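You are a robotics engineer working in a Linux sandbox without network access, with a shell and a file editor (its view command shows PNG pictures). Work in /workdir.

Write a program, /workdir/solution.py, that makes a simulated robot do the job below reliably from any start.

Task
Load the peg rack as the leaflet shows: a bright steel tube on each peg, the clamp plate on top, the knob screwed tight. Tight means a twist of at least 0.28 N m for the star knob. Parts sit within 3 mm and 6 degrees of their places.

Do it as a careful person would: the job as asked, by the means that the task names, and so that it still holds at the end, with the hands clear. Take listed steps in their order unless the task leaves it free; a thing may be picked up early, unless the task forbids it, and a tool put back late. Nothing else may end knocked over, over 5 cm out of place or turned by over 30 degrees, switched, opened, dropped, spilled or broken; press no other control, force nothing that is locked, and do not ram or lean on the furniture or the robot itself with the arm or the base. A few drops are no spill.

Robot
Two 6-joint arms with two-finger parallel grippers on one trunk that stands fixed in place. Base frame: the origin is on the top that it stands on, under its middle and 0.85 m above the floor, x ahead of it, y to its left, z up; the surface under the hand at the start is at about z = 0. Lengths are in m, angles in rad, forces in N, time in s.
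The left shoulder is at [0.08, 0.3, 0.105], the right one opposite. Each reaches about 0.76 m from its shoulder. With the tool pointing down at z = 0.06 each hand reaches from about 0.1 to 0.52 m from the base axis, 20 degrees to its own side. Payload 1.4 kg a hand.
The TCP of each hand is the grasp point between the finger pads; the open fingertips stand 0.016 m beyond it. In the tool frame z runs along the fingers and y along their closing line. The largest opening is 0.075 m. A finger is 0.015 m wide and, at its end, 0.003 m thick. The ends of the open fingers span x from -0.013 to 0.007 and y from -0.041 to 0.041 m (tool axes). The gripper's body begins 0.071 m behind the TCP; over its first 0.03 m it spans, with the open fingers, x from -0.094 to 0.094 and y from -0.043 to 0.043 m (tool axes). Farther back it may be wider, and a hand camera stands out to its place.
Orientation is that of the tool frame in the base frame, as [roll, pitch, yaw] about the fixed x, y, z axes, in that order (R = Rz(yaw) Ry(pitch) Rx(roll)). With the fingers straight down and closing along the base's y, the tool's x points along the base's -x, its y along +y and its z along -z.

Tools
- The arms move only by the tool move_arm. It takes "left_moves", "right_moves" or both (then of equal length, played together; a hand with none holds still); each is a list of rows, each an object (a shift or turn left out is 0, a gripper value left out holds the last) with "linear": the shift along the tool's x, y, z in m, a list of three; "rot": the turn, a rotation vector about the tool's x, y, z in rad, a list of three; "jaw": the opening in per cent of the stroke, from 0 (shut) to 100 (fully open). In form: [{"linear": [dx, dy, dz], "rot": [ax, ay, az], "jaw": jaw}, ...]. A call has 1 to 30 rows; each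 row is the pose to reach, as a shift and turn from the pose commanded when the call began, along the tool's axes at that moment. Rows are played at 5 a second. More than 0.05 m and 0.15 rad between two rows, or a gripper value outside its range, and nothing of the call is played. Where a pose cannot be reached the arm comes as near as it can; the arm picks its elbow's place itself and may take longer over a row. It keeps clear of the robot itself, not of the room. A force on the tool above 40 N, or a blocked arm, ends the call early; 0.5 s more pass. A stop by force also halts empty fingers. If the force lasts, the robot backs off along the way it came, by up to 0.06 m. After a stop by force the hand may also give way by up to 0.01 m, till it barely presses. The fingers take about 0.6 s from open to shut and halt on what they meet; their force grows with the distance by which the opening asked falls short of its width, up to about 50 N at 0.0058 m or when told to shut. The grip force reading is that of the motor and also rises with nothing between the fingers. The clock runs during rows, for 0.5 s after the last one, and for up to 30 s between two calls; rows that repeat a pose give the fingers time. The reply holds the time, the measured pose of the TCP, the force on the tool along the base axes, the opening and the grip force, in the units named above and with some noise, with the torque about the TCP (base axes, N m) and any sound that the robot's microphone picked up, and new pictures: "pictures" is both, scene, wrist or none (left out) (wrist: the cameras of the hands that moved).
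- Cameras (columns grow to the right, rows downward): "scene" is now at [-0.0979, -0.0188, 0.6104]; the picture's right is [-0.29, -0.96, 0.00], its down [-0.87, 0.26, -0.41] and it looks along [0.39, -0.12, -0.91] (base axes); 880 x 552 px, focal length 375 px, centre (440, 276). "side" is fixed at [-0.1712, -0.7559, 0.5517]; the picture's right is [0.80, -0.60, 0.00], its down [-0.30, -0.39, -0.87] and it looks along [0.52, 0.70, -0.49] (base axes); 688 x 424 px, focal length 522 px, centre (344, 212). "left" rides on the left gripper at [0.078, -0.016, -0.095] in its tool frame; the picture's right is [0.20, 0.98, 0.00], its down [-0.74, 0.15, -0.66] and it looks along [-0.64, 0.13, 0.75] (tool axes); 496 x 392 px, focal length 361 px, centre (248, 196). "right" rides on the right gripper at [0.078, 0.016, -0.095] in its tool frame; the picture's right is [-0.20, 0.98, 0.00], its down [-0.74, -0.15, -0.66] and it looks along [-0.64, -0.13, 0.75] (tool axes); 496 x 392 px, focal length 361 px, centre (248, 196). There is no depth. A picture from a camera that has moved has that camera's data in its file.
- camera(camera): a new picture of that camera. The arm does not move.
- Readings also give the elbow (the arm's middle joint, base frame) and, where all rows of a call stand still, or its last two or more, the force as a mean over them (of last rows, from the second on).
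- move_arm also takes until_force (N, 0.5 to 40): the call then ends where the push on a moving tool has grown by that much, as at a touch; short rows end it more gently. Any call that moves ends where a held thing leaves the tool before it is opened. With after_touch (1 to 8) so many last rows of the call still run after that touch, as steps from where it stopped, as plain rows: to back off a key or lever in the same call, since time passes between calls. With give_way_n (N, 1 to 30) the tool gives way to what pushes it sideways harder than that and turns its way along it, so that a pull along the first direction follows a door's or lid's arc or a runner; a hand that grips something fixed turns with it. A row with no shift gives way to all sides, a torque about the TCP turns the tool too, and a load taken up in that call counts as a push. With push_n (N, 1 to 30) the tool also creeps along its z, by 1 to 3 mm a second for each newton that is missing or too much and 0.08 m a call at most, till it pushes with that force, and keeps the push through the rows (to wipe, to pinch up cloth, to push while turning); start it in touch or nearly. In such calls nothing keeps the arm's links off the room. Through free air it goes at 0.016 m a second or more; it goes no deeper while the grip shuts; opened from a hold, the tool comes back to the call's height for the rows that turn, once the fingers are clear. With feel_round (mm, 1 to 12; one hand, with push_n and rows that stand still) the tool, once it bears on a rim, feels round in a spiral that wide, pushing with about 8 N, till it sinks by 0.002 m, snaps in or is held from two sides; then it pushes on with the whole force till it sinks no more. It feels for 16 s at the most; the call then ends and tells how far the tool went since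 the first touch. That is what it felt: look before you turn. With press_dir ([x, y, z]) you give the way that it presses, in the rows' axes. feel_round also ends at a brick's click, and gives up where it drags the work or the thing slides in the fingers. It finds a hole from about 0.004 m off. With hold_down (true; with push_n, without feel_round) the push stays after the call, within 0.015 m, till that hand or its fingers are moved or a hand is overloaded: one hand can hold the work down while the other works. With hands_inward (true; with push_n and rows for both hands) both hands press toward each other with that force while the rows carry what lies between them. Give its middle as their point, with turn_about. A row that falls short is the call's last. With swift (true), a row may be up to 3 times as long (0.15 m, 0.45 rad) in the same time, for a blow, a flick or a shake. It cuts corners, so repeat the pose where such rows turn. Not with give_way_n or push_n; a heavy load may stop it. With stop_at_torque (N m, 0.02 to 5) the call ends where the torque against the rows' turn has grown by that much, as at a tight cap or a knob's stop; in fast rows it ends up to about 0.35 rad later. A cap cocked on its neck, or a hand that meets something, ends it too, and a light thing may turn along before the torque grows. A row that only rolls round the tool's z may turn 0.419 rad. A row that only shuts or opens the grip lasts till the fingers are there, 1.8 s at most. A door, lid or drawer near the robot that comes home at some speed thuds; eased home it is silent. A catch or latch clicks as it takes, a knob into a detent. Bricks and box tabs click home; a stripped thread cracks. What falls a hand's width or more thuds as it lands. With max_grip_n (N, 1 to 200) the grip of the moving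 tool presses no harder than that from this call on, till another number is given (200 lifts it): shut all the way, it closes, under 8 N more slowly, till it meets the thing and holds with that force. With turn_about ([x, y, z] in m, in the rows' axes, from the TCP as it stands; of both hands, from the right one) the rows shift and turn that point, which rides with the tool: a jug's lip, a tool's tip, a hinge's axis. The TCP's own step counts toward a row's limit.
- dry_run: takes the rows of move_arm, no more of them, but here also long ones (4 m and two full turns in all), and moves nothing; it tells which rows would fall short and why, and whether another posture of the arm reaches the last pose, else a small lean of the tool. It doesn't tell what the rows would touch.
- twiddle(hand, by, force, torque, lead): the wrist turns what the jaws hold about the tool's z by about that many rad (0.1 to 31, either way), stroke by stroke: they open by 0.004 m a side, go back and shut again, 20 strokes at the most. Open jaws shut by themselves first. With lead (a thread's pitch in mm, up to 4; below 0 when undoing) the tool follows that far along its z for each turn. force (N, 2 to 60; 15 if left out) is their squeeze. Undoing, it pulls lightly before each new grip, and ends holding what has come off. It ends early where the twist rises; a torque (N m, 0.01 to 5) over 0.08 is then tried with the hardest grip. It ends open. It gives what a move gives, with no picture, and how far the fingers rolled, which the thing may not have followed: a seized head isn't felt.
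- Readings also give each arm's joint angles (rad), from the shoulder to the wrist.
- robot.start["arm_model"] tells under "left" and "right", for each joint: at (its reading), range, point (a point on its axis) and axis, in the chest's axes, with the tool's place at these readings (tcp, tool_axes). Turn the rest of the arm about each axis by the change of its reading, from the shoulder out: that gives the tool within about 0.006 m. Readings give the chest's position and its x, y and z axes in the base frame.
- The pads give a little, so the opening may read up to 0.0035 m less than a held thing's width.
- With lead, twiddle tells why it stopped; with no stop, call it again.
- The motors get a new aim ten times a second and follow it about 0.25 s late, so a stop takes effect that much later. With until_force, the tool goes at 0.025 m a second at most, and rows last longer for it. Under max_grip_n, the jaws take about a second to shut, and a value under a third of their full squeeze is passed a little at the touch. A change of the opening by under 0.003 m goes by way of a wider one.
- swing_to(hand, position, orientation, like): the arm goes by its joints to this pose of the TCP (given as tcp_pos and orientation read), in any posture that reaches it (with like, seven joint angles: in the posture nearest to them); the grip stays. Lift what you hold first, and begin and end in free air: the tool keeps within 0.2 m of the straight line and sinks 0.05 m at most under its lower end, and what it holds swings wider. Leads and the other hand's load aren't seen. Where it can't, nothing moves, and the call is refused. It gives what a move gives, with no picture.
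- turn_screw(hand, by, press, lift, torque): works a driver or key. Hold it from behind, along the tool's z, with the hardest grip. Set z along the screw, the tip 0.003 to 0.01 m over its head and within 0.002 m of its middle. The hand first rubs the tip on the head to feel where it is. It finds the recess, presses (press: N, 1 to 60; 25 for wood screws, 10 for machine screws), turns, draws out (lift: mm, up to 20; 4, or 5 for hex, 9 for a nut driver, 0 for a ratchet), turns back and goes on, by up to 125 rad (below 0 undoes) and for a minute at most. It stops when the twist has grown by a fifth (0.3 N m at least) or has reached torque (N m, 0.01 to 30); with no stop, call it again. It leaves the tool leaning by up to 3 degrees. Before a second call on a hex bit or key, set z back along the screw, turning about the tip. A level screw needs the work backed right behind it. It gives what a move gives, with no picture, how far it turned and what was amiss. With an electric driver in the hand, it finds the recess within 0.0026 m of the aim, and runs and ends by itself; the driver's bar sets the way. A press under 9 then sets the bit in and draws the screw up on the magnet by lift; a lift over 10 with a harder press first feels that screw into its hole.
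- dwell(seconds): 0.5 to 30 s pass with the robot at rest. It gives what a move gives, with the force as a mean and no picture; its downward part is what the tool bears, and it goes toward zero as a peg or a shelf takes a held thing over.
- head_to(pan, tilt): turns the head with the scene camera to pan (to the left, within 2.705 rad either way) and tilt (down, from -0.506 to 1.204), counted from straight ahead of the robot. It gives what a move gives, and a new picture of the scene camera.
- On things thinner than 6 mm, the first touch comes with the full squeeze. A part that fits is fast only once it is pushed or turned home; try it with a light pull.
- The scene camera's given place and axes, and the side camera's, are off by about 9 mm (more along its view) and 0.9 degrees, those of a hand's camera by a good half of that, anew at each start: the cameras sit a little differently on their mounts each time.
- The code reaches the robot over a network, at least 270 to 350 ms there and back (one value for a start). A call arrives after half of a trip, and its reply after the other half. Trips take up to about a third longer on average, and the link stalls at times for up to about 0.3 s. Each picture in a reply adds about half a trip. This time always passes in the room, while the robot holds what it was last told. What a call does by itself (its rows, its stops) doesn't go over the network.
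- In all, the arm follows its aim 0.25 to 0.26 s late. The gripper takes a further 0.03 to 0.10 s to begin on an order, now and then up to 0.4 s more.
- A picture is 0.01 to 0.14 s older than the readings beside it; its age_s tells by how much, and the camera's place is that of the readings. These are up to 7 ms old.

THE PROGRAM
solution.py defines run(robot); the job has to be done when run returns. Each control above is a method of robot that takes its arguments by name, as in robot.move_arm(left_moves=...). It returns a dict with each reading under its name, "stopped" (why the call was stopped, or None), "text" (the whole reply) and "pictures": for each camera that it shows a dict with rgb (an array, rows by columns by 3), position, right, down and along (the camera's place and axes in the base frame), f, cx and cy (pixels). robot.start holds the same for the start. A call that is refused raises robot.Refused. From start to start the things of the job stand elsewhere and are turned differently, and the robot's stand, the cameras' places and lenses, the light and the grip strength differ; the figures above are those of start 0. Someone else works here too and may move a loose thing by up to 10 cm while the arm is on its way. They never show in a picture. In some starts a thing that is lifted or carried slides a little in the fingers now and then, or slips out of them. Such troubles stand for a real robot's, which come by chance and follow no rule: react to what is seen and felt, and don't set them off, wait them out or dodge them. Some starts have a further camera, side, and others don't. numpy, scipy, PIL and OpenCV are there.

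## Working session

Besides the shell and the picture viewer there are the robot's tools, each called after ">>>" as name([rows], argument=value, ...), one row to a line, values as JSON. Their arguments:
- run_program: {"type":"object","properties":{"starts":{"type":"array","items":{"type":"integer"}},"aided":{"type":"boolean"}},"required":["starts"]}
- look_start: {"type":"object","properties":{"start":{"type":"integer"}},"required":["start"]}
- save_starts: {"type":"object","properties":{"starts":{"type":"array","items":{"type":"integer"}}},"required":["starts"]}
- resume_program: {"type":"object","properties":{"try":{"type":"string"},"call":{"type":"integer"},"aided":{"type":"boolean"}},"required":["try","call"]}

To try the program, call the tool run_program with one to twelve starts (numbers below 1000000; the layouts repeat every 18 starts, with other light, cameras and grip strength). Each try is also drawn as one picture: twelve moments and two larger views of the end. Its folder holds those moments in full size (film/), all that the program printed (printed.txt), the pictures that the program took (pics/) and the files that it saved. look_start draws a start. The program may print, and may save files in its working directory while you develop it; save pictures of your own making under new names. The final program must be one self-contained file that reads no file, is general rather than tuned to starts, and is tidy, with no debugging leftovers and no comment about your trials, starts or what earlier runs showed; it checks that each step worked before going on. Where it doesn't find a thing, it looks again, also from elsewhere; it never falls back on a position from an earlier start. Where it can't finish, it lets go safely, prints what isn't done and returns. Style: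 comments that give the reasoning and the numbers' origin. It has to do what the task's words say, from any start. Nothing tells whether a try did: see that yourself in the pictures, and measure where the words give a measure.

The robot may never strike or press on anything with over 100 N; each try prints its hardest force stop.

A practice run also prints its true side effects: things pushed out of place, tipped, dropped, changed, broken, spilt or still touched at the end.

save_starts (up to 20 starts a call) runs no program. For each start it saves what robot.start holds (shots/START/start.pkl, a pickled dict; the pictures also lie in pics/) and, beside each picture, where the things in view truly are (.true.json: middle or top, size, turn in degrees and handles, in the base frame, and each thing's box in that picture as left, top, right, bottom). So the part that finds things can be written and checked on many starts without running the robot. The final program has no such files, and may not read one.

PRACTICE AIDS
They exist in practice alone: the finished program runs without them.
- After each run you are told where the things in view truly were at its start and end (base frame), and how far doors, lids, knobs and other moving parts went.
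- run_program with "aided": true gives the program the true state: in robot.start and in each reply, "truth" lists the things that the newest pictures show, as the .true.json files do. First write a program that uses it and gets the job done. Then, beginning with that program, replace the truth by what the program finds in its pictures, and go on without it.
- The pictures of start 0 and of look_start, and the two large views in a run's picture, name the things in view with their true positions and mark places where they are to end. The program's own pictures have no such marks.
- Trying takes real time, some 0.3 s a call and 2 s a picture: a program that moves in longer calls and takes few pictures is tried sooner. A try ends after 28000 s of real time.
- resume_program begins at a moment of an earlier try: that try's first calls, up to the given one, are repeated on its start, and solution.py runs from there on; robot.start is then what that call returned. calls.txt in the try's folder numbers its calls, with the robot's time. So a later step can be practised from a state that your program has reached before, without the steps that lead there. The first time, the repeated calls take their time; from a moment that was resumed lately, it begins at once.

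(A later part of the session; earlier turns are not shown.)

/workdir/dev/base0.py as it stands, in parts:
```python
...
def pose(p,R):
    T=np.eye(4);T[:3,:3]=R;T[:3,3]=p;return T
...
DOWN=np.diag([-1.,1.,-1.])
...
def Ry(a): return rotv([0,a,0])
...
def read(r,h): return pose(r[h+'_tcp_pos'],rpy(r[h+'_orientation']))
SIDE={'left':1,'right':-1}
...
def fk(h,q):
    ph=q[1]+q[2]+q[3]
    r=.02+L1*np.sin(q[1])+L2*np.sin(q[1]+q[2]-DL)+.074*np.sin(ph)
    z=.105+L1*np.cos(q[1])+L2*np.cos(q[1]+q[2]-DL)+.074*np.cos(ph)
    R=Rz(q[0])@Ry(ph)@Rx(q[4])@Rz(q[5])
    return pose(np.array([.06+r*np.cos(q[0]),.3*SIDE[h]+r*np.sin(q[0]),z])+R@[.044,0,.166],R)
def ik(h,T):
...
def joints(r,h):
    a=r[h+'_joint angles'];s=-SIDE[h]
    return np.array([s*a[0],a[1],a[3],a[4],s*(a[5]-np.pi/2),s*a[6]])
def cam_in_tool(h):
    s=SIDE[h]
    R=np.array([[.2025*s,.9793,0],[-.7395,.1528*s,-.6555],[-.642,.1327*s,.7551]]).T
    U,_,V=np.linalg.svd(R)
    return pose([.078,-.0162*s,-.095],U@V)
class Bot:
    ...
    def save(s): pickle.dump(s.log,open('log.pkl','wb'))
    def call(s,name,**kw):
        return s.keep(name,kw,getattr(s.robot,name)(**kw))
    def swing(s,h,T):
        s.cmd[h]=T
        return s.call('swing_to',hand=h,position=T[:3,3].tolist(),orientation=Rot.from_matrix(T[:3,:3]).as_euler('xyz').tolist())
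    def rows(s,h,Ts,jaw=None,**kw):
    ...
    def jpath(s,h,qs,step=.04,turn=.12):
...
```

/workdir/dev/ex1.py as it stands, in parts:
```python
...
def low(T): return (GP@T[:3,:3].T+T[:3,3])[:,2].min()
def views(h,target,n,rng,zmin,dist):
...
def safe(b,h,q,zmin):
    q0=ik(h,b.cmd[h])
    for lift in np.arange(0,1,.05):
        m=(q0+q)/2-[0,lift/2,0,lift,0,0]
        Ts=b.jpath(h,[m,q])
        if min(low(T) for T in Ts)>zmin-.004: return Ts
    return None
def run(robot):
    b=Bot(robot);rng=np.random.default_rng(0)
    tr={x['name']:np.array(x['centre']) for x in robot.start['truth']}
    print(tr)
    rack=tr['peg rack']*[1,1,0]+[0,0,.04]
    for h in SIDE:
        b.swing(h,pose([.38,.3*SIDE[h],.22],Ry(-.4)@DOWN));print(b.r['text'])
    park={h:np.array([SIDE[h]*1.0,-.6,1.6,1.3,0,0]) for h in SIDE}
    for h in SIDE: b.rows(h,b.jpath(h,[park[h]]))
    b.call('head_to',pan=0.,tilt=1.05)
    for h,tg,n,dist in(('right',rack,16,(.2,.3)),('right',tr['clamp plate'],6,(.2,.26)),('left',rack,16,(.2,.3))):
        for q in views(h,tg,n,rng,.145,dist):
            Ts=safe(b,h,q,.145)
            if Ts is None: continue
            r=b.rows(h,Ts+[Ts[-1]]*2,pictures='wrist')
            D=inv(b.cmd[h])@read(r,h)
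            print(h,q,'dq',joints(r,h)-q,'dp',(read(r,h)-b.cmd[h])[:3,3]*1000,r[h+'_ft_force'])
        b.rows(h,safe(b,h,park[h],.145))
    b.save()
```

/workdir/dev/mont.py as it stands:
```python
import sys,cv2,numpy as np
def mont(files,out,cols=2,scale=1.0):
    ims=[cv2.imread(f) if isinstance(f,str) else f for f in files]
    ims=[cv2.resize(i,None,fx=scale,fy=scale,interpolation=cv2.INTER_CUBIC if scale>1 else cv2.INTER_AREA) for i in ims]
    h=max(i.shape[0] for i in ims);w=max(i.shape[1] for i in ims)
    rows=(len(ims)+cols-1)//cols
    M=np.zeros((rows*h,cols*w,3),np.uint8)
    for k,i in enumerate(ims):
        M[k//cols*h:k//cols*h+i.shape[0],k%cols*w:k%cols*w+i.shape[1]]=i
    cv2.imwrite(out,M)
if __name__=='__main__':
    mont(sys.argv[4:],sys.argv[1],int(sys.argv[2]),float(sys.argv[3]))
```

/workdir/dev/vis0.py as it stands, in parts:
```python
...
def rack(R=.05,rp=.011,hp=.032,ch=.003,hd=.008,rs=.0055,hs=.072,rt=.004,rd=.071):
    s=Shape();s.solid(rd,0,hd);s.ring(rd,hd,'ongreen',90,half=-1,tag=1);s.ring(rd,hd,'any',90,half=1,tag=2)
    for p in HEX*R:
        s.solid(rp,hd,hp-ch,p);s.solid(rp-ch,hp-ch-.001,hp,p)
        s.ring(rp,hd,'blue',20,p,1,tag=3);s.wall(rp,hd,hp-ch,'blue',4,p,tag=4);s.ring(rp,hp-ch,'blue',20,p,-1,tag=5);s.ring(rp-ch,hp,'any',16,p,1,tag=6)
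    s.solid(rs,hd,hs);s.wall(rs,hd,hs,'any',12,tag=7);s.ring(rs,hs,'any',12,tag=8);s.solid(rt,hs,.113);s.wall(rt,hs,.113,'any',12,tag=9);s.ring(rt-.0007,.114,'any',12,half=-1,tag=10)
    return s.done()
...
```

View /workdir/v/a.png

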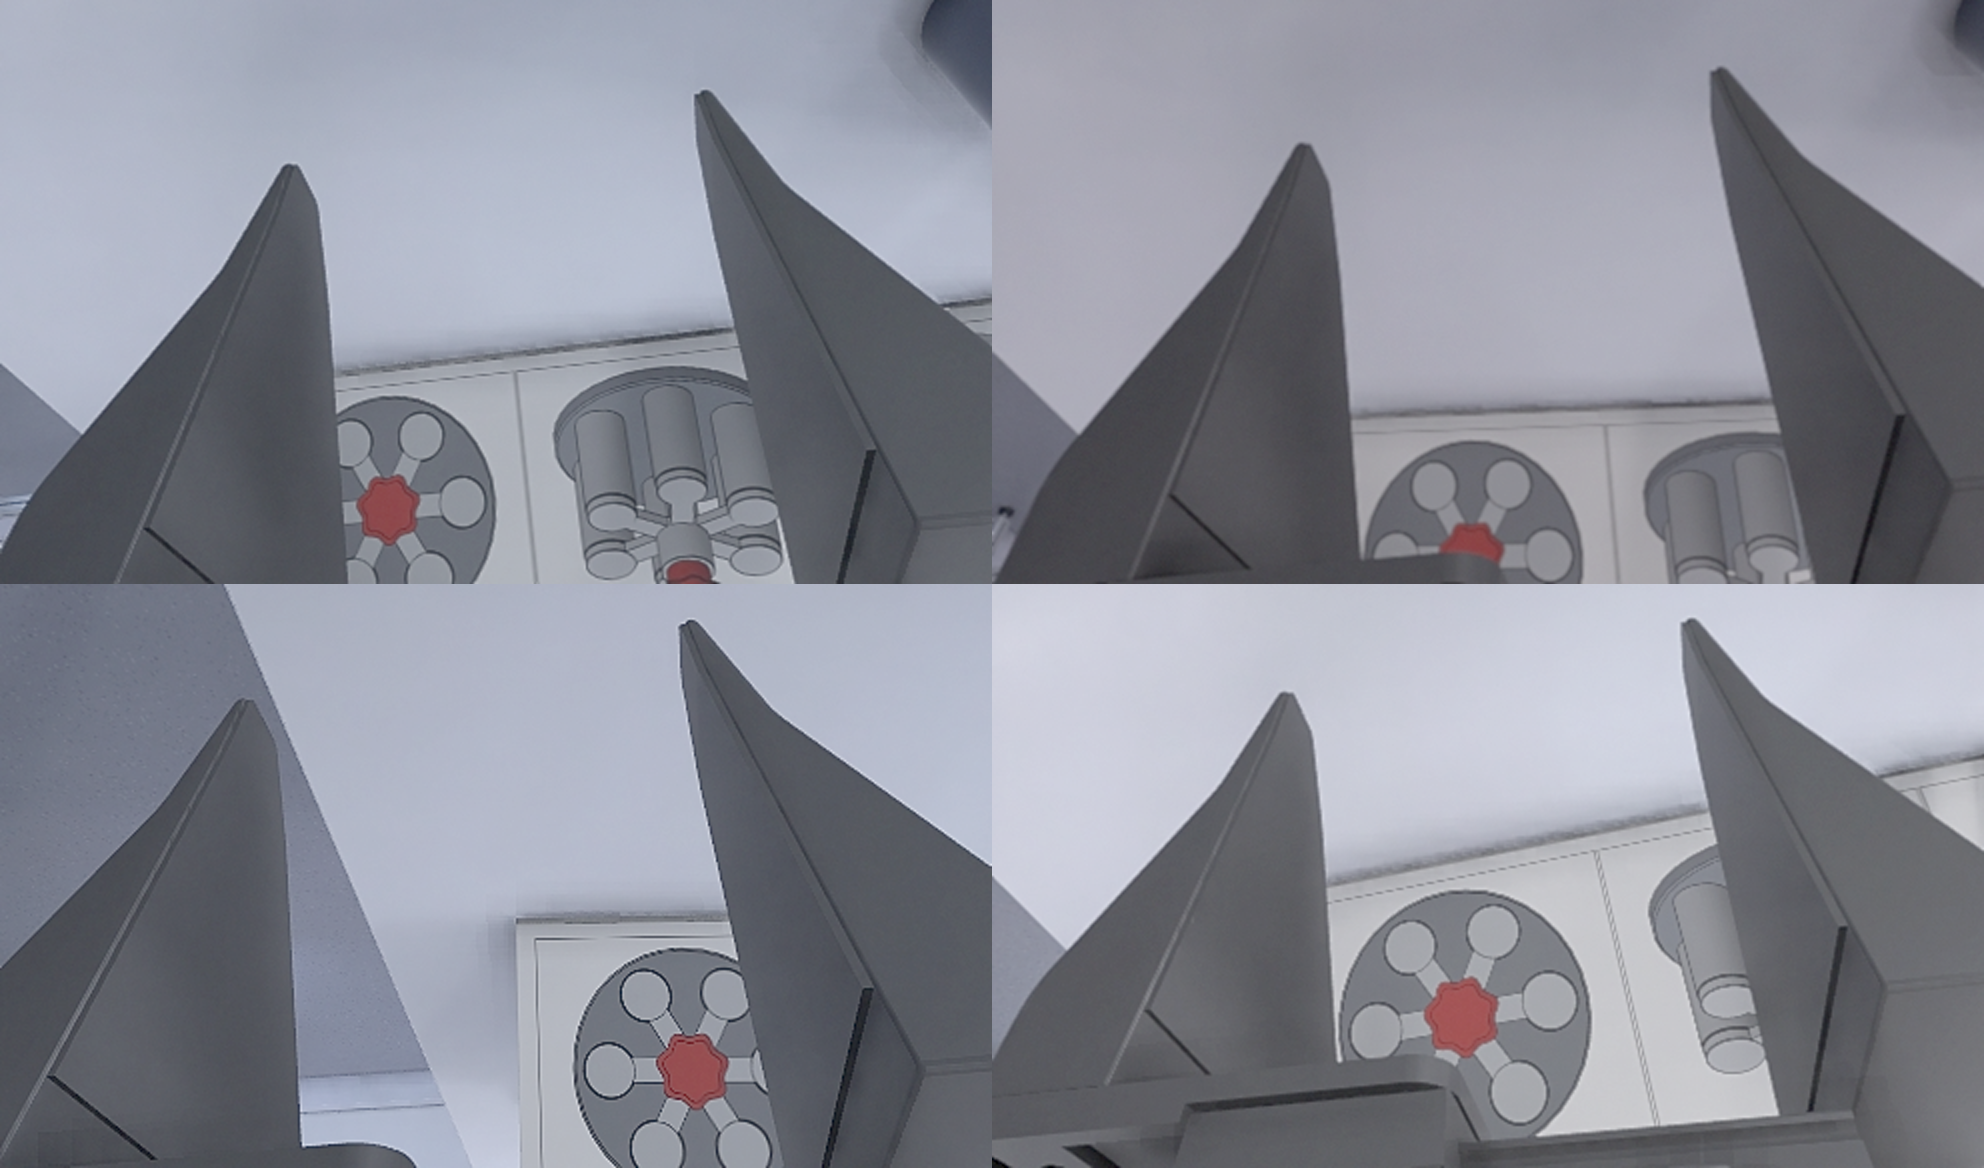

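```bash
cd /workdir; python3 - <<'E'
s=open('dev/ex1.py').read()
s=s[:s.index('def run(')]+'''
def run(robot):
    b=Bot(robot);rng=np.random.default_rng(int(abs(robot.start['head pan, tilt'][0])*1000))
    tr={x['name']:np.array(x['centre']) for x in robot.start['truth']}
    cyl=[x['centre'] for x in robot.start['truth'] if x['name']=='black cylinder']
    c=min(cyl,key=lambda c:c[0]);rack=np.array([c[0]-.135,c[1]+.053,.04])
    print('rack',rack)
    for h in SIDE: b.swing(h,pose([.36,.3*SIDE[h],.26],Ry(-.5)@DOWN))
    park={h:np.array([SIDE[h]*1.0,-.6,1.6,1.3,0,0]) for h in SIDE}
    for h in SIDE: b.rows(h,b.jpath(h,[park[h]]))
    b.call('head_to',pan=float(np.arctan2(rack[1],.45)),tilt=1.05)
    for h in SIDE:
        if abs(rack[1]-.3*SIDE[h])>.45: continue
        b.rows(h,b.jpath(h,[np.array([-SIDE[h]*1.2,-.5,2.1,1.4,-SIDE[h]*.45,SIDE[h]*1.57])]))
        for j in (100,70,40,0): b.rows(h,[b.cmd[h]]*3,jaw=j,pictures='wrist');b.log[-1][1]['what']='finger'
        b.rows(h,[b.cmd[h]]*3,jaw=100)
        for what,tg,n,dist in(('rack',rack,14,(.2,.28)),('knob',tr['star knob'],3,(.19,.23))):
          if abs(tg[1]-.3*SIDE[h])>.48 or (what=='knob' and h=='left'): continue
          for q in views(h,tg,n,rng,.14 if what=='rack' else .09,dist):
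            Ts=safe(b,h,q,.14 if what=='rack' else .09)
            if Ts is None: continue
            r=b.rows(h,Ts+[Ts[-1]]*2,pictures='wrist');b.log[-1][1]['what']=what
          if what=='rack' and h=='right':
            q=ik(h,b.cmd[h])-[0,.1,0,.2,0,0];b.rows(h,b.jpath(h,[q]));f=lambda n:print(n,((joints(b.r,h)-q)*1000).round(1),b.r[h+'_ft_force'],b.r['time_s'])
            f('arrive')
            for t in(.5,.5,2,5): b.call('dwell',seconds=t);f('dwell')
            for a in (5,10,15,20,25,30,25,20,10,0,-5,-10,-15,-20,-25,-30,0):
                b.rows(h,[fk(h,q+a/1000)]);f('step %d'%a)
            for k in range(2):
                b.rows(h,[fk(h,q+.06*(-1)**k)]*2);b.rows(h,[fk(h,q)]);f('back')
                b.rows(h,[fk(h,q+a/1000) for a in(30,-26,22,-18,14,-10,0)]);f('dither')
                b.rows(h,[fk(h,q+.06*(-1)**k)]*2);b.rows(h,[fk(h,q)]);f('back')
                b.rows(h,[fk(h,q+a/1000) for a in(24,24,-21,-21,18,18,-15,-15,12,12,-8,-8,0)]);f('dither2')
        b.rows(h,safe(b,h,park[h],.09))
    b.save()
'''
open('dev/ex2.py','w').write(s)
E
cat dev/base0.py dev/ex2.py > solution.py; python3 - <<'E'
import solution as S,numpy as np
for h in S.SIDE:
    T=S.fk(h,np.array([-S.SIDE[h]*1.2,-.5,2.1,1.4,-S.SIDE[h]*.45,S.SIDE[h]*1.57]));print(T@S.cam_in_tool(h),T[:3,3],S.low(T))
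    T=S.fk(h,np.array([-S.SIDE[h]*1.2,-.5,2.1,1.4,S.SIDE[h]*.45,S.SIDE[h]*1.57]));print(T@S.cam_in_tool(h),T[:3,3],S.low(T))
E
```

```text
[[ 0.5173 -0.845  -0.1357  0.2404]
 [-0.8255 -0.4508 -0.3395  0.2243]
 [ 0.2257  0.2877 -0.9308  0.3032]
 [ 0.      0.      0.      1.    ]] [0.2254 0.1831 0.1872] 0.1665777307898179
[[ 0.5263 -0.3463 -0.7765  0.1883]
 [-0.8488 -0.1596 -0.5041  0.188 ]
 [ 0.0507  0.9244 -0.378   0.1981]
 [ 0.      0.      0.      1.    ]] [0.0928 0.1258 0.1493] 0.1287146944298381
[[-0.5173 -0.845  -0.1357  0.2404]
 [-0.8255  0.4508  0.3395 -0.2243]
 [-0.2257  0.2877 -0.9308  0.3032]
 [ 0.      0.      0.      1.    ]] [ 0.2254 -0.1831  0.1872] 0.1665777307898179
[[-0.5263 -0.3463 -0.7765  0.1883]
 [-0.8488  0.1596  0.5041 -0.188 ]
 [-0.0507  0.9244 -0.378   0.1981]
 [ 0.      0.      0.      1.    ]] [ 0.0928 -0.1258  0.1493] 0.1287146944298381
```

```bash
cd /workdir; python3 - <<'E'
s=open('dev/ex2.py').read()
s=s.replace("    for h in SIDE: b.swing(h,pose([.36,.3*SIDE[h],.26],Ry(-.5)@DOWN))\n","""    print(robot.dry_run(right_moves=[{'linear':[0,0,-.01]},{'linear':[0,0,-.2]}]))
    for h in SIDE:
        b.rows(h,b.jpath(h,[ik(h,b.cmd[h])-[0,.35,0,.2,0,0]]));b.swing(h,b.cmd[h])
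""")
open('dev/ex2.py','w').write(s)
E
cat dev/base0.py dev/ex2.py > solution.py
```

```text
(no output)
```

>>> run_program(starts=[4,9,7,6], aided=true)

```text
start 4: the program crashed; ended at 172 s after 76 calls; force stops 0; side effects: none; picture: runs/004_start4/film.png
truly, at the start (base frame, m): bright tube middle [0.387, 0.138, 0.03], turned -143.0 degrees; bright tube middle [0.136, -0.158, 0.03], turned 171.0 degrees; bright tube middle [0.38, 0.241, 0.03], turned 115.0 degrees; bright tube middle [0.146, 0.053, 0.016], turned 97.0 degrees; bright tube middle [0.397, -0.054, 0.03], turned 17.0 degrees; bright tube middle [0.33, 0.047, 0.042], turned -89.0 degrees; clamp plate middle [0.328, -0.384, 0.026], turned -90.0 degrees; star knob middle [0.178, -0.387, 0.019], turned 42.0 degrees; black cylinder middle [0.461, -0.186, 0.059], turned 58.0 degrees; black cylinder middle [0.41, -0.133, 0.059], turned 21.0 degrees; black cylinder middle [0.512, -0.131, 0.059], turned 95.0 degrees; black cylinder middle [0.46, -0.08, 0.059], turned -16.0 degrees; peg rack middle [0.275, -0.08, 0.069], turned -90.0 degrees; teach pendant middle [0.379, 0.572, 0.101], turned -90.0 degrees; green kit board middle [0.275, -0.08, 0.006], turned -90.0 degrees; red fixture board middle [0.478, 0.544, 0.072], turned -88.0 degrees
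truly, at the end (base frame, m): bright tube middle [0.387, 0.138, 0.03], turned -143.0 degrees; bright tube middle [0.136, -0.158, 0.03], turned 171.0 degrees; bright tube middle [0.38, 0.241, 0.03], turned 115.0 degrees; bright tube middle [0.146, 0.053, 0.016], turned 97.0 degrees; bright tube middle [0.397, -0.054, 0.03], turned 17.0 degrees; bright tube middle [0.33, 0.047, 0.042], turned -89.0 degrees; clamp plate middle [0.328, -0.384, 0.026], turned -90.0 degrees; star knob middle [0.178, -0.387, 0.019], turned 42.0 degrees; emergency stop button middle [0.287, 0.486, 0.145], slid to 0.0 (shut 0.0, open 0.005); black cylinder middle [0.41, -0.133, 0.059], turned 21.0 degrees; peg rack middle [0.275, -0.08, 0.069], turned -90.0 degrees; black cylinder middle [0.46, -0.08, 0.059], turned -16.0 degrees; green kit board middle [0.275, -0.08, 0.006], turned -90.0 degrees; black cylinder middle [0.461, -0.186, 0.059], turned 58.0 degrees; loose front film margin middle [0.283, 0.561, 0.072], turned to 0.1 degrees (shut -100.0, open 100.0); black cylinder middle [0.509, -0.026, 0.059], turned -53.0 degrees
truly, parts that move: loose front film margin turns from -100 (shut) to 100 (open) degrees: 0.1 at the start, 0.1 to 0.1 on the way, 0.1 at the end; emergency stop button slides from 0 (shut) to 5 (open) mm: 0 at the start, 0 to 0 on the way, 0 at the end; loose back film margin turns from -100 (shut) to 100 (open) degrees: -0 at the start, -0 to -0 on the way, -0 at the end
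 [0.0, 0.012]}, {'name': 'red fixture board', 'centre': [0.478, 0.544, 0.072], 'size': [0.386, 0.465, 0.144], 'yaw': -88.0, 'tilt': 0, 'foot_top_z': [0.0, 0.144]}], 'pictures': {}}
arrive [  2.5  10.1 -15.5  39.5  10.2  -8.8] [2.6, 0.8, 2.8] 141.4
dwell [  2.5  10.1 -15.5  25.5  10.2  -8.8] [3.3, 0.3, 3.0] 142.8
dwell [  2.5  10.1 -15.5  25.5  10.2  -8.8] [3.3, 0.9, 2.6] 144.2
dwell [  2.5  10.1 -13.5  25.5  10.2  -8.8] [3.0, 0.4, 2.9] 147.0
dwell [  2.5  10.1 -13.5  25.5  10.2  -8.8] [2.2, 0.7, 3.2] 152.9
step 5 [ 4.5 10.1 -8.5 22.5 10.2 -5.8] [3.8, 0.4, 3.7] 153.9
step 10 [ 8.5 10.1 -4.5 20.5 10.2  0.2] [1.9, -0.2, 3.6] 155.0
step 15 [11.5 10.1 -1.5 20.5 12.2  8.2] [2.5, -1.0, 3.8] 156.0
step 20 [11.5 10.1  2.5 20.5 12.2  8.2] [1.6, -1.1, 3.4] 157.0
step 25 [18.5 10.1 14.5 20.5 12.2 17.2] [1.3, -0.8, 2.6] 158.1
step 30 [27.5 17.1 17.5 22.5 21.2 24.2] [0.4, -1.8, 2.1] 159.1
step 25 [25.5 17.1 17.5 22.5 21.2 24.2] [-1.3, -1.1, 0.5] 160.2
step 20 [22.5 17.1 19.5 20.5 21.2 22.2] [0.6, 1.0, 1.5] 161.3
step 10 [20.5 17.1 17.5 20.5 21.2 22.2] [-0.6, 1.8, -0.4] 162.4
step 0 [ 8.5 15.1 17.5 18.5 12.2 15.2] [0.6, 1.3, -2.5] 163.4
step -5 [ 4.5 12.1 17.5 13.5 10.2 10.2] [-1.5, 0.8, -3.0] 164.5
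step -10 [ 2.5  1.1 16.5  6.5  8.2  7.2] [-1.0, 1.4, -4.2] 165.5
step -15 [-5.5 -0.9  5.5  3.5  1.2  1.2] [-0.8, 1.0, -4.6] 166.6
step -20 [-11.5  -1.9  -3.5  -0.5  -3.8  -8.8] [-0.8, 1.0, -4.4] 167.7
step -25 [-19.5  -8.9  -4.5  -5.5 -13.8 -15.8] [-1.1, 1.1, -4.1] 168.8
step -30 [-21.5 -14.9 -10.5  -8.5 -17.8 -17.8] [-1.0, 1.3, -4.0] 169.8
step 0 [ -7.5 -12.9 -11.5  -8.5 -12.8 -13.8] [0.9, -1.3, 2.1] 171.0
Traceback (most recent call last):
  File "solution.py", line 134, in run
    b.rows(h,[fk(h,q+.06*(-1)**k)]*2);b.rows(h,[fk(h,q)]);f('back')
    ~~~~~~^^^^^^^^^^^^^^^^^^^^^^^^^^^
  File "solution.py", line 65, in rows
    r=s.call('move_arm',**{h+'_moves':rows},**k)
  File "solution.py", line 51, in call
    return s.keep(name,kw,getattr(s.robot,name)(**kw))
                          ~~~~~~~~~~~~~~~~~~~~~^^^^^^
Refused: row 1 steps farther than a row can; nothing moved

start 9: the program crashed; ended at 100 s after 52 calls; force stops 0; side effects: none; picture: runs/004_start9/film.png
truly, at the start (base frame, m): bright tube middle [0.405, -0.211, 0.03], turned -23.0 degrees; bright tube middle [0.333, -0.074, 0.016], turned -177.0 degrees; bright tube middle [0.224, -0.077, 0.03], turned -28.0 degrees; bright tube middle [0.389, -0.391, 0.03], turned 19.0 degrees; bright tube middle [0.142, -0.184, 0.03], turned 40.0 degrees; bright tube middle [0.175, -0.275, 0.03], turned 149.0 degrees; clamp plate middle [0.165, -0.595, 0.026], turned 95.0 degrees; star knob middle [0.287, -0.77, 0.021], turned 8.0 degrees; teach pendant middle [0.379, 0.222, 0.101], turned -90.0 degrees; black cylinder middle [0.509, -0.376, 0.059], turned -53.0 degrees; loose front film margin middle [0.283, 0.211, 0.072], turned to 0.1 degrees (shut -100.0, open 100.0); black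 cylinder middle [0.46, -0.43, 0.059], turned -16.0 degrees; black cylinder middle [0.563, -0.322, 0.059], turned -90.0 degrees; red fixture board middle [0.478, 0.194, 0.072], turned -88.0 degrees; emergency stop button middle [0.287, 0.136, 0.145], slid to 0.0 (shut 0.0, open 0.005); loose back film margin middle [0.423, 0.101, 0.169], turned to -0.0 degrees (shut -100.0, open 100.0)
truly, at the end (base frame, m): bright tube middle [0.405, -0.211, 0.03], turned -23.0 degrees; bright tube middle [0.333, -0.074, 0.016], turned -177.0 degrees; bright tube middle [0.224, -0.077, 0.03], turned -28.0 degrees; bright tube middle [0.389, -0.391, 0.03], turned 19.0 degrees; bright tube middle [0.142, -0.184, 0.03], turned 40.0 degrees; bright tube middle [0.175, -0.275, 0.03], turned 149.0 degrees; clamp plate middle [0.165, -0.595, 0.026], turned 95.0 degrees; star knob middle [0.287, -0.77, 0.021], turned 8.0 degrees; black cylinder middle [0.41, -0.483, 0.059], turned 21.0 degrees; black cylinder middle [0.46, -0.43, 0.059], turned -16.0 degrees; peg rack middle [0.275, -0.43, 0.069], turned -90.0 degrees; green kit board middle [0.275, -0.43, 0.006], turned -90.0 degrees; black cylinder middle [0.509, -0.376, 0.059], turned -53.0 degrees; black cylinder middle [0.461, -0.536, 0.059], turned 58.0 degrees; black cylinder middle [0.512, -0.481, 0.059], turned 95.0 degrees; black cylinder middle [0.563, -0.322, 0.059], turned -90.0 degrees
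truly, parts that move: loose front film margin turns from -100 (shut) to 100 (open) degrees: 0.1 at the start, 0.1 to 0.1 on the way, 0.1 at the end; emergency stop button slides from 0 (shut) to 5 (open) mm: 0 at the start, 0 to 0 on the way, 0 at the end; loose back film margin turns from -100 (shut) to 100 (open) degrees: -0 at the start, -0 to -0 on the way, -0 at the end
ilm margin', 'centre': [0.423, 0.101, 0.169], 'moves': 'turns', 'axis': [-0.29, -0.93, 0.21], 'pivot': [0.435, 0.148, 0.15], 'now': -0.0, 'shut_open': [-100.0, 100.0]}], 'pictures': {}}
arrive [ 10.7  11.8 -14.6  31.8  15.   -0.2] [1.4, -1.0, 2.6] 70.6
dwell [  8.7  11.8 -14.6  18.8  12.   -0.2] [2.0, -0.3, 3.3] 71.9
dwell [  8.7  11.8 -14.6  18.8  12.   -0.2] [2.4, -0.4, 2.7] 73.2
dwell [  7.7  11.8 -14.6  18.8  12.   -0.2] [2.3, -0.3, 3.3] 76.0
dwell [  7.7   9.8 -12.6  18.8  10.   -0.2] [2.3, -1.3, 2.0] 81.9
step 5 [  8.7  11.8 -12.6  18.8  10.   -0.2] [1.3, -1.1, 3.8] 82.9
step 10 [ 8.7 11.8 -7.6 18.8 10.   1.8] [0.3, -1.0, 3.6] 83.9
step 15 [12.7 11.8 -5.6 18.8 12.   5.8] [-0.3, -0.8, 2.9] 84.9
step 20 [12.7 11.8  8.4 18.8 12.   8.8] [-1.3, -1.4, 2.5] 85.9
step 25 [12.7 16.8 10.4 18.8 12.  12.8] [-1.5, -1.3, 2.4] 86.9
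step 30 [21.7 18.8 18.4 18.8 19.  18.8] [-1.1, -1.5, 2.6] 87.9
step 25 [19.7 18.8 20.4 18.8 20.  20.8] [-0.6, 0.3, 1.1] 88.9
step 20 [17.7 18.8 20.4 18.8 20.  20.8] [-0.7, -0.2, 1.2] 90.0
step 10 [14.7 18.8 18.4 18.8 20.  13.8] [1.2, 2.2, -3.4] 91.0
step 0 [ 7.7  7.8 18.4 18.8 15.   5.8] [1.7, 2.2, -1.4] 92.0
step -5 [ 1.7  5.8 17.4 15.8  8.  -0.2] [1.7, 2.0, -3.5] 93.0
step -10 [ 0.7  0.8 10.4 11.8  3.  -3.2] [1.5, 2.2, -3.3] 94.0
step -15 [-10.3  -2.2   6.4   6.8  -6.   -8.2] [1.4, 1.8, -2.3] 95.1
step -20 [-12.3  -6.2  -0.6   1.8  -9.  -15.2] [2.0, 1.8, -3.7] 96.1
step -25 [-20.3 -13.2  -5.6  -5.2 -14.  -21.2] [2.1, 1.5, -3.4] 97.1
step -30 [-20.3 -16.2 -14.6  -7.2 -18.  -22.2] [0.0, 1.1, -3.8] 98.2
step 0 [ -6.3  -8.2 -14.6 -10.2 -11.  -10.2] [-2.1, -1.4, 0.7] 99.2
Traceback (most recent call last):
  File "solution.py", line 134, in run
    b.rows(h,[fk(h,q+.06*(-1)**k)]*2);b.rows(h,[fk(h,q)]);f('back')
    ~~~~~~^^^^^^^^^^^^^^^^^^^^^^^^^^^
  File "solution.py", line 65, in rows
    r=s.call('move_arm',**{h+'_moves':rows},**k)
  File "solution.py", line 51, in call
    return s.keep(name,kw,getattr(s.robot,name)(**kw))
                          ~~~~~~~~~~~~~~~~~~~~~^^^^^^
Refused: row 1 steps farther than a row can; nothing moved

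start 7: the program crashed; ended at 166 s after 76 calls; force stops 0; side effects: none; picture: runs/004_start7/film.png
truly, at the start (base frame, m): bright tube middle [0.354, 0.161, 0.016], turned -87.0 degrees; bright tube middle [0.265, 0.313, 0.042], turned 8.0 degrees; bright tube middle [0.301, 0.377, 0.03], turned -32.0 degrees; bright tube middle [0.108, -0.105, 0.03], turned -49.0 degrees; bright tube middle [0.112, 0.155, 0.016], turned 101.0 degrees; bright tube middle [0.101, 0.092, 0.03], turned -114.0 degrees; clamp plate middle [0.225, -0.15, 0.031], turned -70.0 degrees; star knob middle [0.182, -0.33, 0.016], turned 72.0 degrees; black cylinder middle [0.513, 0.128, 0.059], turned -90.0 degrees; black cylinder middle [0.411, -0.086, 0.059], turned 58.0 degrees; black cylinder middle [0.459, 0.074, 0.059], turned -53.0 degrees; bath rack leaflet middle [0.646, -0.218, 0.133], turned -93.0 degrees; black cylinder middle [0.36, -0.033, 0.059], turned 21.0 degrees; black cylinder middle [0.462, -0.031, 0.059], turned 95.0 degrees; black cylinder middle [0.41, 0.02, 0.059], turned -16.0 degrees; wooden dowel middle [0.273, 0.59, 0.049], turned -55.0 degrees
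truly, at the end (base frame, m): bright tube middle [0.354, 0.161, 0.016], turned -87.0 degrees; bright tube middle [0.265, 0.313, 0.042], turned 8.0 degrees; bright tube middle [0.301, 0.377, 0.03], turned -32.0 degrees; bright tube middle [0.108, -0.105, 0.03], turned -49.0 degrees; bright tube middle [0.112, 0.155, 0.016], turned 101.0 degrees; bright tube middle [0.101, 0.092, 0.03], turned -114.0 degrees; clamp plate middle [0.225, -0.15, 0.031], turned -70.0 degrees; star knob middle [0.182, -0.33, 0.016], turned 72.0 degrees; emergency stop button middle [0.237, 0.586, 0.145], slid to 0.0 (shut 0.0, open 0.005); peg rack middle [0.225, 0.02, 0.069], turned -90.0 degrees; loose back film margin middle [0.373, 0.551, 0.169], turned to -0.0 degrees (shut -100.0, open 100.0); green kit board middle [0.225, 0.02, 0.006], turned -90.0 degrees; black cylinder middle [0.36, -0.033, 0.059], turned 21.0 degrees; black cylinder middle [0.41, 0.02, 0.059], turned -16.0 degrees; loose front film margin middle [0.233, 0.661, 0.072], turned to 0.1 degrees (shut -100.0, open 100.0); black cylinder middle [0.411, -0.086, 0.059], turned 58.0 degrees
truly, parts that move: emergency stop button slides from 0 (shut) to 5 (open) mm: 0 at the start, 0 to 0 on the way, 0 at the end; loose front film margin turns from -100 (shut) to 100 (open) degrees: 0.1 at the start, 0.1 to 0.1 on the way, 0.1 at the end; loose back film margin turns from -100 (shut) to 100 (open) degrees: -0 at the start, -0 to -0 on the way, -0 at the end
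16.0, 'tilt': 0, 'foot_top_z': [0.0, 0.118]}, {'name': 'wooden dowel', 'centre': [0.273, 0.59, 0.049], 'size': [0.022, 0.01, 0.01], 'yaw': -55.0, 'tilt': 0, 'foot_top_z': [0.044, 0.054]}], 'pictures': {}}
arrive [-1.4  8.8 19.7 27.   6.7 -4.5] [-0.4, 0.4, -3.2] 136.3
dwell [-1.4  7.8 18.7 20.   6.7 -4.5] [0.6, -1.1, -2.9] 137.7
dwell [-1.4  7.8 18.7 20.   6.7 -4.5] [0.7, -0.9, -3.3] 139.0
dwell [-1.4  7.8 16.7 20.   6.7 -4.5] [-0.5, 0.8, -2.8] 141.9
dwell [-1.4  7.8 14.7 18.   6.7 -2.5] [0.6, 0.2, -1.4] 147.7
step 5 [ 0.6  7.8 14.7 18.   4.7 -2.5] [-0.1, 0.5, -0.4] 148.8
step 10 [ 0.6  7.8 14.7 18.   4.7 -2.5] [1.4, -2.5, -1.5] 149.8
step 15 [11.6  8.8 14.7 18.   9.7  6.5] [1.8, 0.2, 1.8] 150.8
step 20 [14.6  8.8 14.7 20.  13.7 13.5] [1.7, -1.5, 1.0] 151.8
step 25 [17.6  8.8 14.7 20.  14.7 18.5] [0.9, -1.9, 3.3] 152.8
step 30 [26.6 15.8 14.7 20.  25.7 21.5] [1.4, -0.2, 2.4] 153.8
step 25 [24.6 15.8 16.7 20.  28.7 23.5] [-0.5, -1.0, 0.8] 154.8
step 20 [21.6 15.8 16.7 20.  28.7 23.5] [-0.4, 1.3, 1.0] 155.8
step 10 [19.6 15.8 18.7 18.  25.7 21.5] [-0.4, 2.0, 0.4] 156.8
step 0 [12.6 14.8 16.7 18.  18.7 16.5] [-0.2, 1.3, -2.6] 157.9
step -5 [ 4.6 10.8 12.7 15.   8.7  9.5] [-1.5, 0.7, -2.9] 158.9
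step -10 [ 0.6  3.8  7.7 11.   4.7  4.5] [-1.4, 1.9, -3.3] 160.0
step -15 [-4.4 -3.2  5.7  6.   2.7  0.5] [-2.4, 0.6, -3.1] 161.0
step -20 [-8.4 -8.2  2.7 -3.  -2.3 -2.5] [-1.8, 0.5, -3.4] 162.0
step -25 [-16.4 -10.2  -8.3  -6.  -11.3  -9.5] [-0.4, 0.7, -3.5] 163.0
step -30 [-20.4 -19.2  -8.3 -11.  -18.3 -19.5] [-1.4, 0.6, -3.3] 164.0
step 0 [-11.4 -17.2  -9.3 -10.  -16.3 -16.5] [1.7, -1.8, 2.9] 165.1
Traceback (most recent call last):
  File "solution.py", line 134, in run
    b.rows(h,[fk(h,q+.06*(-1)**k)]*2);b.rows(h,[fk(h,q)]);f('back')
    ~~~~~~^^^^^^^^^^^^^^^^^^^^^^^^^^^
  File "solution.py", line 65, in rows
    r=s.call('move_arm',**{h+'_moves':rows},**k)
  File "solution.py", line 51, in call
    return s.keep(name,kw,getattr(s.robot,name)(**kw))
                          ~~~~~~~~~~~~~~~~~~~~~^^^^^^
Refused: row 1 steps farther than a row can; nothing moved

start 6: the program ran to its end; ended at 85 s after 32 calls; force stops 0; side effects: none; picture: runs/004_start6/film.png
truly, at the start (base frame, m): bright tube middle [0.201, 0.509, 0.03], turned -89.0 degrees; bright tube middle [0.151, 0.458, 0.03], turned -58.0 degrees; bright tube middle [0.383, 0.242, 0.03], turned -112.0 degrees; bright tube middle [0.324, 0.358, 0.042], turned 62.0 degrees; bright tube middle [0.287, 0.538, 0.03], turned 158.0 degrees; bright tube middle [0.309, 0.445, 0.042], turned -134.0 degrees; clamp plate middle [0.164, -0.002, 0.026], turned 130.0 degrees; star knob middle [0.209, -0.183, 0.016], turned -3.0 degrees; black cylinder middle [0.509, 0.224, 0.059], turned -53.0 degrees; black cylinder middle [0.46, 0.17, 0.059], turned -16.0 degrees; black cylinder middle [0.563, 0.278, 0.059], turned -90.0 degrees; black cylinder middle [0.41, 0.117, 0.059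], turned 21.0 degrees; peg rack middle [0.275, 0.17, 0.069], turned -90.0 degrees; green kit board middle [0.275, 0.17, 0.006], turned -90.0 degrees; black cylinder middle [0.512, 0.119, 0.059], turned 95.0 degrees; black cylinder middle [0.461, 0.064, 0.059], turned 58.0 degrees
truly, at the end (base frame, m): bright tube middle [0.201, 0.509, 0.03], turned -89.0 degrees; bright tube middle [0.151, 0.458, 0.03], turned -58.0 degrees; bright tube middle [0.383, 0.242, 0.03], turned -112.0 degrees; bright tube middle [0.324, 0.358, 0.042], turned 62.0 degrees; bright tube middle [0.287, 0.538, 0.03], turned 158.0 degrees; bright tube middle [0.309, 0.445, 0.042], turned -134.0 degrees; clamp plate middle [0.164, -0.002, 0.026], turned 130.0 degrees; star knob middle [0.209, -0.183, 0.016], turned -3.0 degrees; emergency stop button middle [0.287, 0.736, 0.145], slid to 0.0 (shut 0.0, open 0.005); loose back film margin middle [0.423, 0.701, 0.169], turned to -0.0 degrees (shut -100.0, open 100.0); peg rack middle [0.275, 0.17, 0.069], turned -90.0 degrees; green kit board middle [0.275, 0.17, 0.006], turned -90.0 degrees
truly, parts that move: emergency stop button slides from 0 (shut) to 5 (open) mm: 0 at the start, 0 to 0 on the way, 0 at the end; loose back film margin turns from -100 (shut) to 100 (open) degrees: -0 at the start, -0 to -0 on the way, -0 at the end; loose front film margin turns from -100 (shut) to 100 (open) degrees: 0.1 at the start, 0.1 to 0.1 on the way, 0.1 at the end
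he last pose from here)', 'right hand would fall short': 'row 2 (row 2: joint 4 at its end (1 is at the shoulder); short by 0.175 m and 0.0 rad; no clear posture reaches the last pose from here)', 'truth': [{'name': 'bright tube', 'centre': [0.201, 0.509, 0.03], 'size': [0.031, 0.031, 0.06], 'yaw': -89.0, 'tilt': 0, 'foot_top_z': [0.0, 0.06]}, {'name': 'bright tube', 'centre': [0.151, 0.458, 0.03], 'size': [0.031, 0.031, 0.06], 'yaw': -58.0, 'tilt': 0, 'foot_top_z': [0.0, 0.06]}, {'name': 'bright tube', 'centre': [0.383, 0.242, 0.03], 'size': [0.031, 0.031, 0.06], 'yaw': -112.0, 'tilt': 0, 'foot_top_z': [0.0, 0.06]}, {'name': 'bright tube', 'centre': [0.324, 0.358, 0.042], 'size': [0.031, 0.031, 0.06], 'yaw': 62.0, 'tilt': 0, 'foot_top_z': [0.012, 0.072]}, {'name': 'bright tube', 'centre': [0.287, 0.538, 0.03], 'size': [0.031, 0.031, 0.06], 'yaw': 158.0, 'tilt': 0, 'foot_top_z': [0.0, 0.06]}, {'name': 'bright tube', 'centre': [0.309, 0.445, 0.042], 'size': [0.031, 0.031, 0.06], 'yaw': -134.0, 'tilt': 0, 'foot_top_z': [0.012, 0.072]}, {'name': 'clamp plate', 'centre': [0.164, -0.002, 0.026], 'size': [0.131, 0.117, 0.038], 'yaw': 130.0, 'tilt': 8, 'foot_top_z': [-0.005, 0.056]}, {'name': 'star knob', 'centre': [0.209, -0.183, 0.016], 'size': [0.042, 0.041, 0.032], 'yaw': -3.0, 'tilt': 0, 'foot_top_z': [0.0, 0.032]}, {'name': 'black cylinder', 'centre': [0.509, 0.224, 0.059], 'size': [0.047, 0.047, 0.118], 'yaw': -53.0, 'tilt': 0, 'foot_top_z': [0.0, 0.118]}, {'name': 'black cylinder', 'centre': [0.46, 0.17, 0.059], 'size': [0.047, 0.047, 0.118], 'yaw': -16.0, 'tilt': 0, 'foot_top_z': [0.0, 0.118]}, {'name': 'black cylinder', 'centre': [0.563, 0.278, 0.059], 'size': [0.047, 0.047, 0.118], 'yaw': -90.0, 'tilt': 0, 'foot_top_z': [0.0, 0.118]}, {'name': 'black cylinder', 'centre':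 [0.41, 0.117, 0.059], 'size': [0.047, 0.047, 0.118], 'yaw': 21.0, 'tilt': 0, 'foot_top_z': [0.0, 0.118]}, {'name': 'peg rack', 'centre': [0.275, 0.17, 0.069], 'size': [0.144, 0.144, 0.114], 'yaw': -90.0, 'tilt': 0, 'foot_top_z': [0.012, 0.126]}, {'name': 'green kit board', 'centre': [0.275, 0.17, 0.006], 'size': [0.62, 0.16, 0.012], 'yaw': -90.0, 'tilt': 0, 'foot_top_z': [0.0, 0.012]}, {'name': 'black cylinder', 'centre': [0.512, 0.119, 0.059], 'size': [0.047, 0.047, 0.118], 'yaw': 95.0, 'tilt': 0, 'foot_top_z': [0.0, 0.118]}, {'name': 'black cylinder', 'centre': [0.461, 0.064, 0.059], 'size': [0.047, 0.047, 0.118], 'yaw': 58.0, 'tilt': 0, 'foot_top_z': [0.0, 0.118]}], 'pictures': {}}
```

```bash
cd /workdir; ls runs; cut -c1-900 runs/*_start4/printed.txt
```

```text
002_start9
003_start3
004_start4
004_start6
004_start7
004_start9
rack [ 0.275 -0.08   0.04 ]
{'stopped': None, 'text': 'right hand would fall short: row 2 (row 2: joint 4 at its end (1 is at the shoulder); short by 0.174 m and 0.0 rad; no clear posture reaches the last pose from here)', 'right hand would fall short': 'row 2 (row 2: joint 4 at its end (1 is at the shoulder); short by 0.174 m and 0.0 rad; no clear posture reaches the last pose from here)', 'truth': [{'name': 'bright tube', 'centre': [0.387, 0.138, 0.03], 'size': [0.031, 0.031, 0.06], 'yaw': -143.0, 'tilt': 0, 'foot_top_z': [0.0, 0.06]}, {'name': 'bright tube', 'centre': [0.136, -0.158, 0.03], 'size': [0.031, 0.031, 0.06], 'yaw': 171.0, 'tilt': 0, 'foot_top_z': [0.0, 0.06]}, {'name': 'bright tube', 'centre': [0.38, 0.241, 0.03], 'size': [0.031, 0.031, 0.06], 'yaw': 115.0, 'tilt': 0, 'foot_top_z': [0.0, 0.06]}, {'name': 'bright tube', 'centre': [0.146, 0.053, 0.016], 'size': [0.031, 0.031, 0.06], 'yaw': 97.0, 'tilt'
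arrive [  2.5  10.1 -15.5  39.5  10.2  -8.8] [2.6, 0.8, 2.8] 141.4
dwell [  2.5  10.1 -15.5  25.5  10.2  -8.8] [3.3, 0.3, 3.0] 142.8
dwell [  2.5  10.1 -15.5  25.5  10.2  -8.8] [3.3, 0.9, 2.6] 144.2
dwell [  2.5  10.1 -13.5  25.5  10.2  -8.8] [3.0, 0.4, 2.9] 147.0
dwell [  2.5  10.1 -13.5  25.5  10.2  -8.8] [2.2, 0.7, 3.2] 152.9
step 5 [ 4.5 10.1 -8.5 22.5 10.2 -5.8] [3.8, 0.4, 3.7] 153.9
step 10 [ 8.5 10.1 -4.5 20.5 10.2  0.2] [1.9, -0.2, 3.6] 155.0
step 15 [11.5 10.1 -1.5 20.5 12.2  8.2] [2.5, -1.0, 3.8] 156.0
step 20 [11.5 10.1  2.5 20.5 12.2  8.2] [1.6, -1.1, 3.4] 157.0
step 25 [18.5 10.1 14.5 20.5 12.2 17.2] [1.3, -0.8, 2.6] 158.1
step 30 [27.5 17.1 17.5 22.5 21.2 24.2] [0.4, -1.8, 2.1] 159.1
step 25 [25.5 17.1 17.5 22.5 21.2 24.2] [-1.3, -1.1, 0.5] 160.2
step 20 [22.5 17.1 19.5 20.5 21.2 22.2] [0.6, 1.0, 1.5] 161.3
step 10 [20.5 17.1 17.5 20.5 21.2 22.2] [-0.6, 1.8, -0.4] 162.4
step 0 [ 8.5 15.1 17.5 18.5 12.2 15.2] [0.6, 1.3, -2.5] 163.4
step -5 [ 4.5 12.1 17.5 13.5 10.2 10.2] [-1.5, 0.8, -3.0] 164.5
step -10 [ 2.5  1.1 16.5  6.5  8.2  7.2] [-1.0, 1.4, -4.2] 165.5
step -15 [-5.5 -0.9  5.5  3.5  1.2  1.2] [-0.8, 1.0, -4.6] 166.6
step -20 [-11.5  -1.9  -3.5  -0.5  -3.8  -8.8] [-0.8, 1.0, -4.4] 167.7
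step -25 [-19.5  -8.9  -4.5  -5.5 -13.8 -15.8] [-1.1, 1.1, -4.1] 168.8
step -30 [-21.5 -14.9 -10.5  -8.5 -17.8 -17.8] [-1.0, 1.3, -4.0] 169.8
step 0 [ -7.5 -12.9 -11.5  -8.5 -12.8 -13.8] [0.9, -1.3, 2.1] 171.0
Traceback (most recent call last):
  File "solution.py", line 134, in run
    b.rows(h,[fk(h,q+.06*(-1)**k)]*2);b.rows(h,[fk(h,q)]);f('back')
    ~~~~~~^^^^^^^^^^^^^^^^^^^^^^^^^^^
  File "solution.py", line 65, in rows
    r=s.call('move_arm',**{h+'_moves':rows},**k)
  File "solution.py", line 51, in call
    return s.keep(name,kw,getattr(s.robot,name)(**kw))
                          ~~~~~~~~~~~~~~~~~~~~~^^^^^^
Refused: row 1 steps farther than a row can; nothing moved
```

```bash
cd /workdir; for s in 4 9 7 6; do ls runs/004_start$s/pics/*.png | xargs -n1 basename | tr '\n' ' ' | sed 's/.png//g'; echo; done; python3 - <<'E'
import sys; sys.path.insert(0,'dev')
import cv2,glob,numpy as np
from mont import mont
g=lambda f:(255*(cv2.imread(f)/255.)**.7).astype(np.uint8)
L=sorted(glob.glob('runs/004_start7/pics/*left.png'))[1:5];R=sorted(glob.glob('runs/004_start7/pics/*right.png'))[1:5]
mont([g(f) for f in L+R],'v/a.png',4,1)
E
```

```text
000_left 000_right 000_scene 000_side 010_scene 014_left 015_left 016_left 018_left 022_left 023_left 024_left 026_left 027_left 028_left 030_left 031_left 032_left 034_left 035_left 036_left 038_left 039_left 047_right 048_right 049_right 051_right 053_right 055_right 056_right 057_right 059_right 060_right 062_right 063_right 065_right 066_right 067_right 069_right 070_right 071_right 
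000_left 000_right 000_scene 000_side 010_scene 014_right 015_right 016_right 018_right 020_right 022_right 023_right 024_right 026_right 027_right 028_right 030_right 031_right 033_right 034_right 036_right 037_right 038_right 
000_left 000_right 000_scene 000_side 010_scene 014_left 015_left 016_left 018_left 022_left 023_left 024_left 026_left 027_left 029_left 030_left 032_left 033_left 034_left 036_left 037_left 039_left 040_left 047_right 048_right 049_right 051_right 053_right 055_right 056_right 057_right 059_right 060_right 061_right 063_right 064_right 065_right 067_right 068_right 069_right 070_right 
000_left 000_right 000_scene 000_side 010_scene 014_left 015_left 016_left 018_left 022_left 023_left 024_left 026_left 027_left 028_left 030_left 031_left 032_left 034_left 035_left 036_left 038_left 039_left 
```

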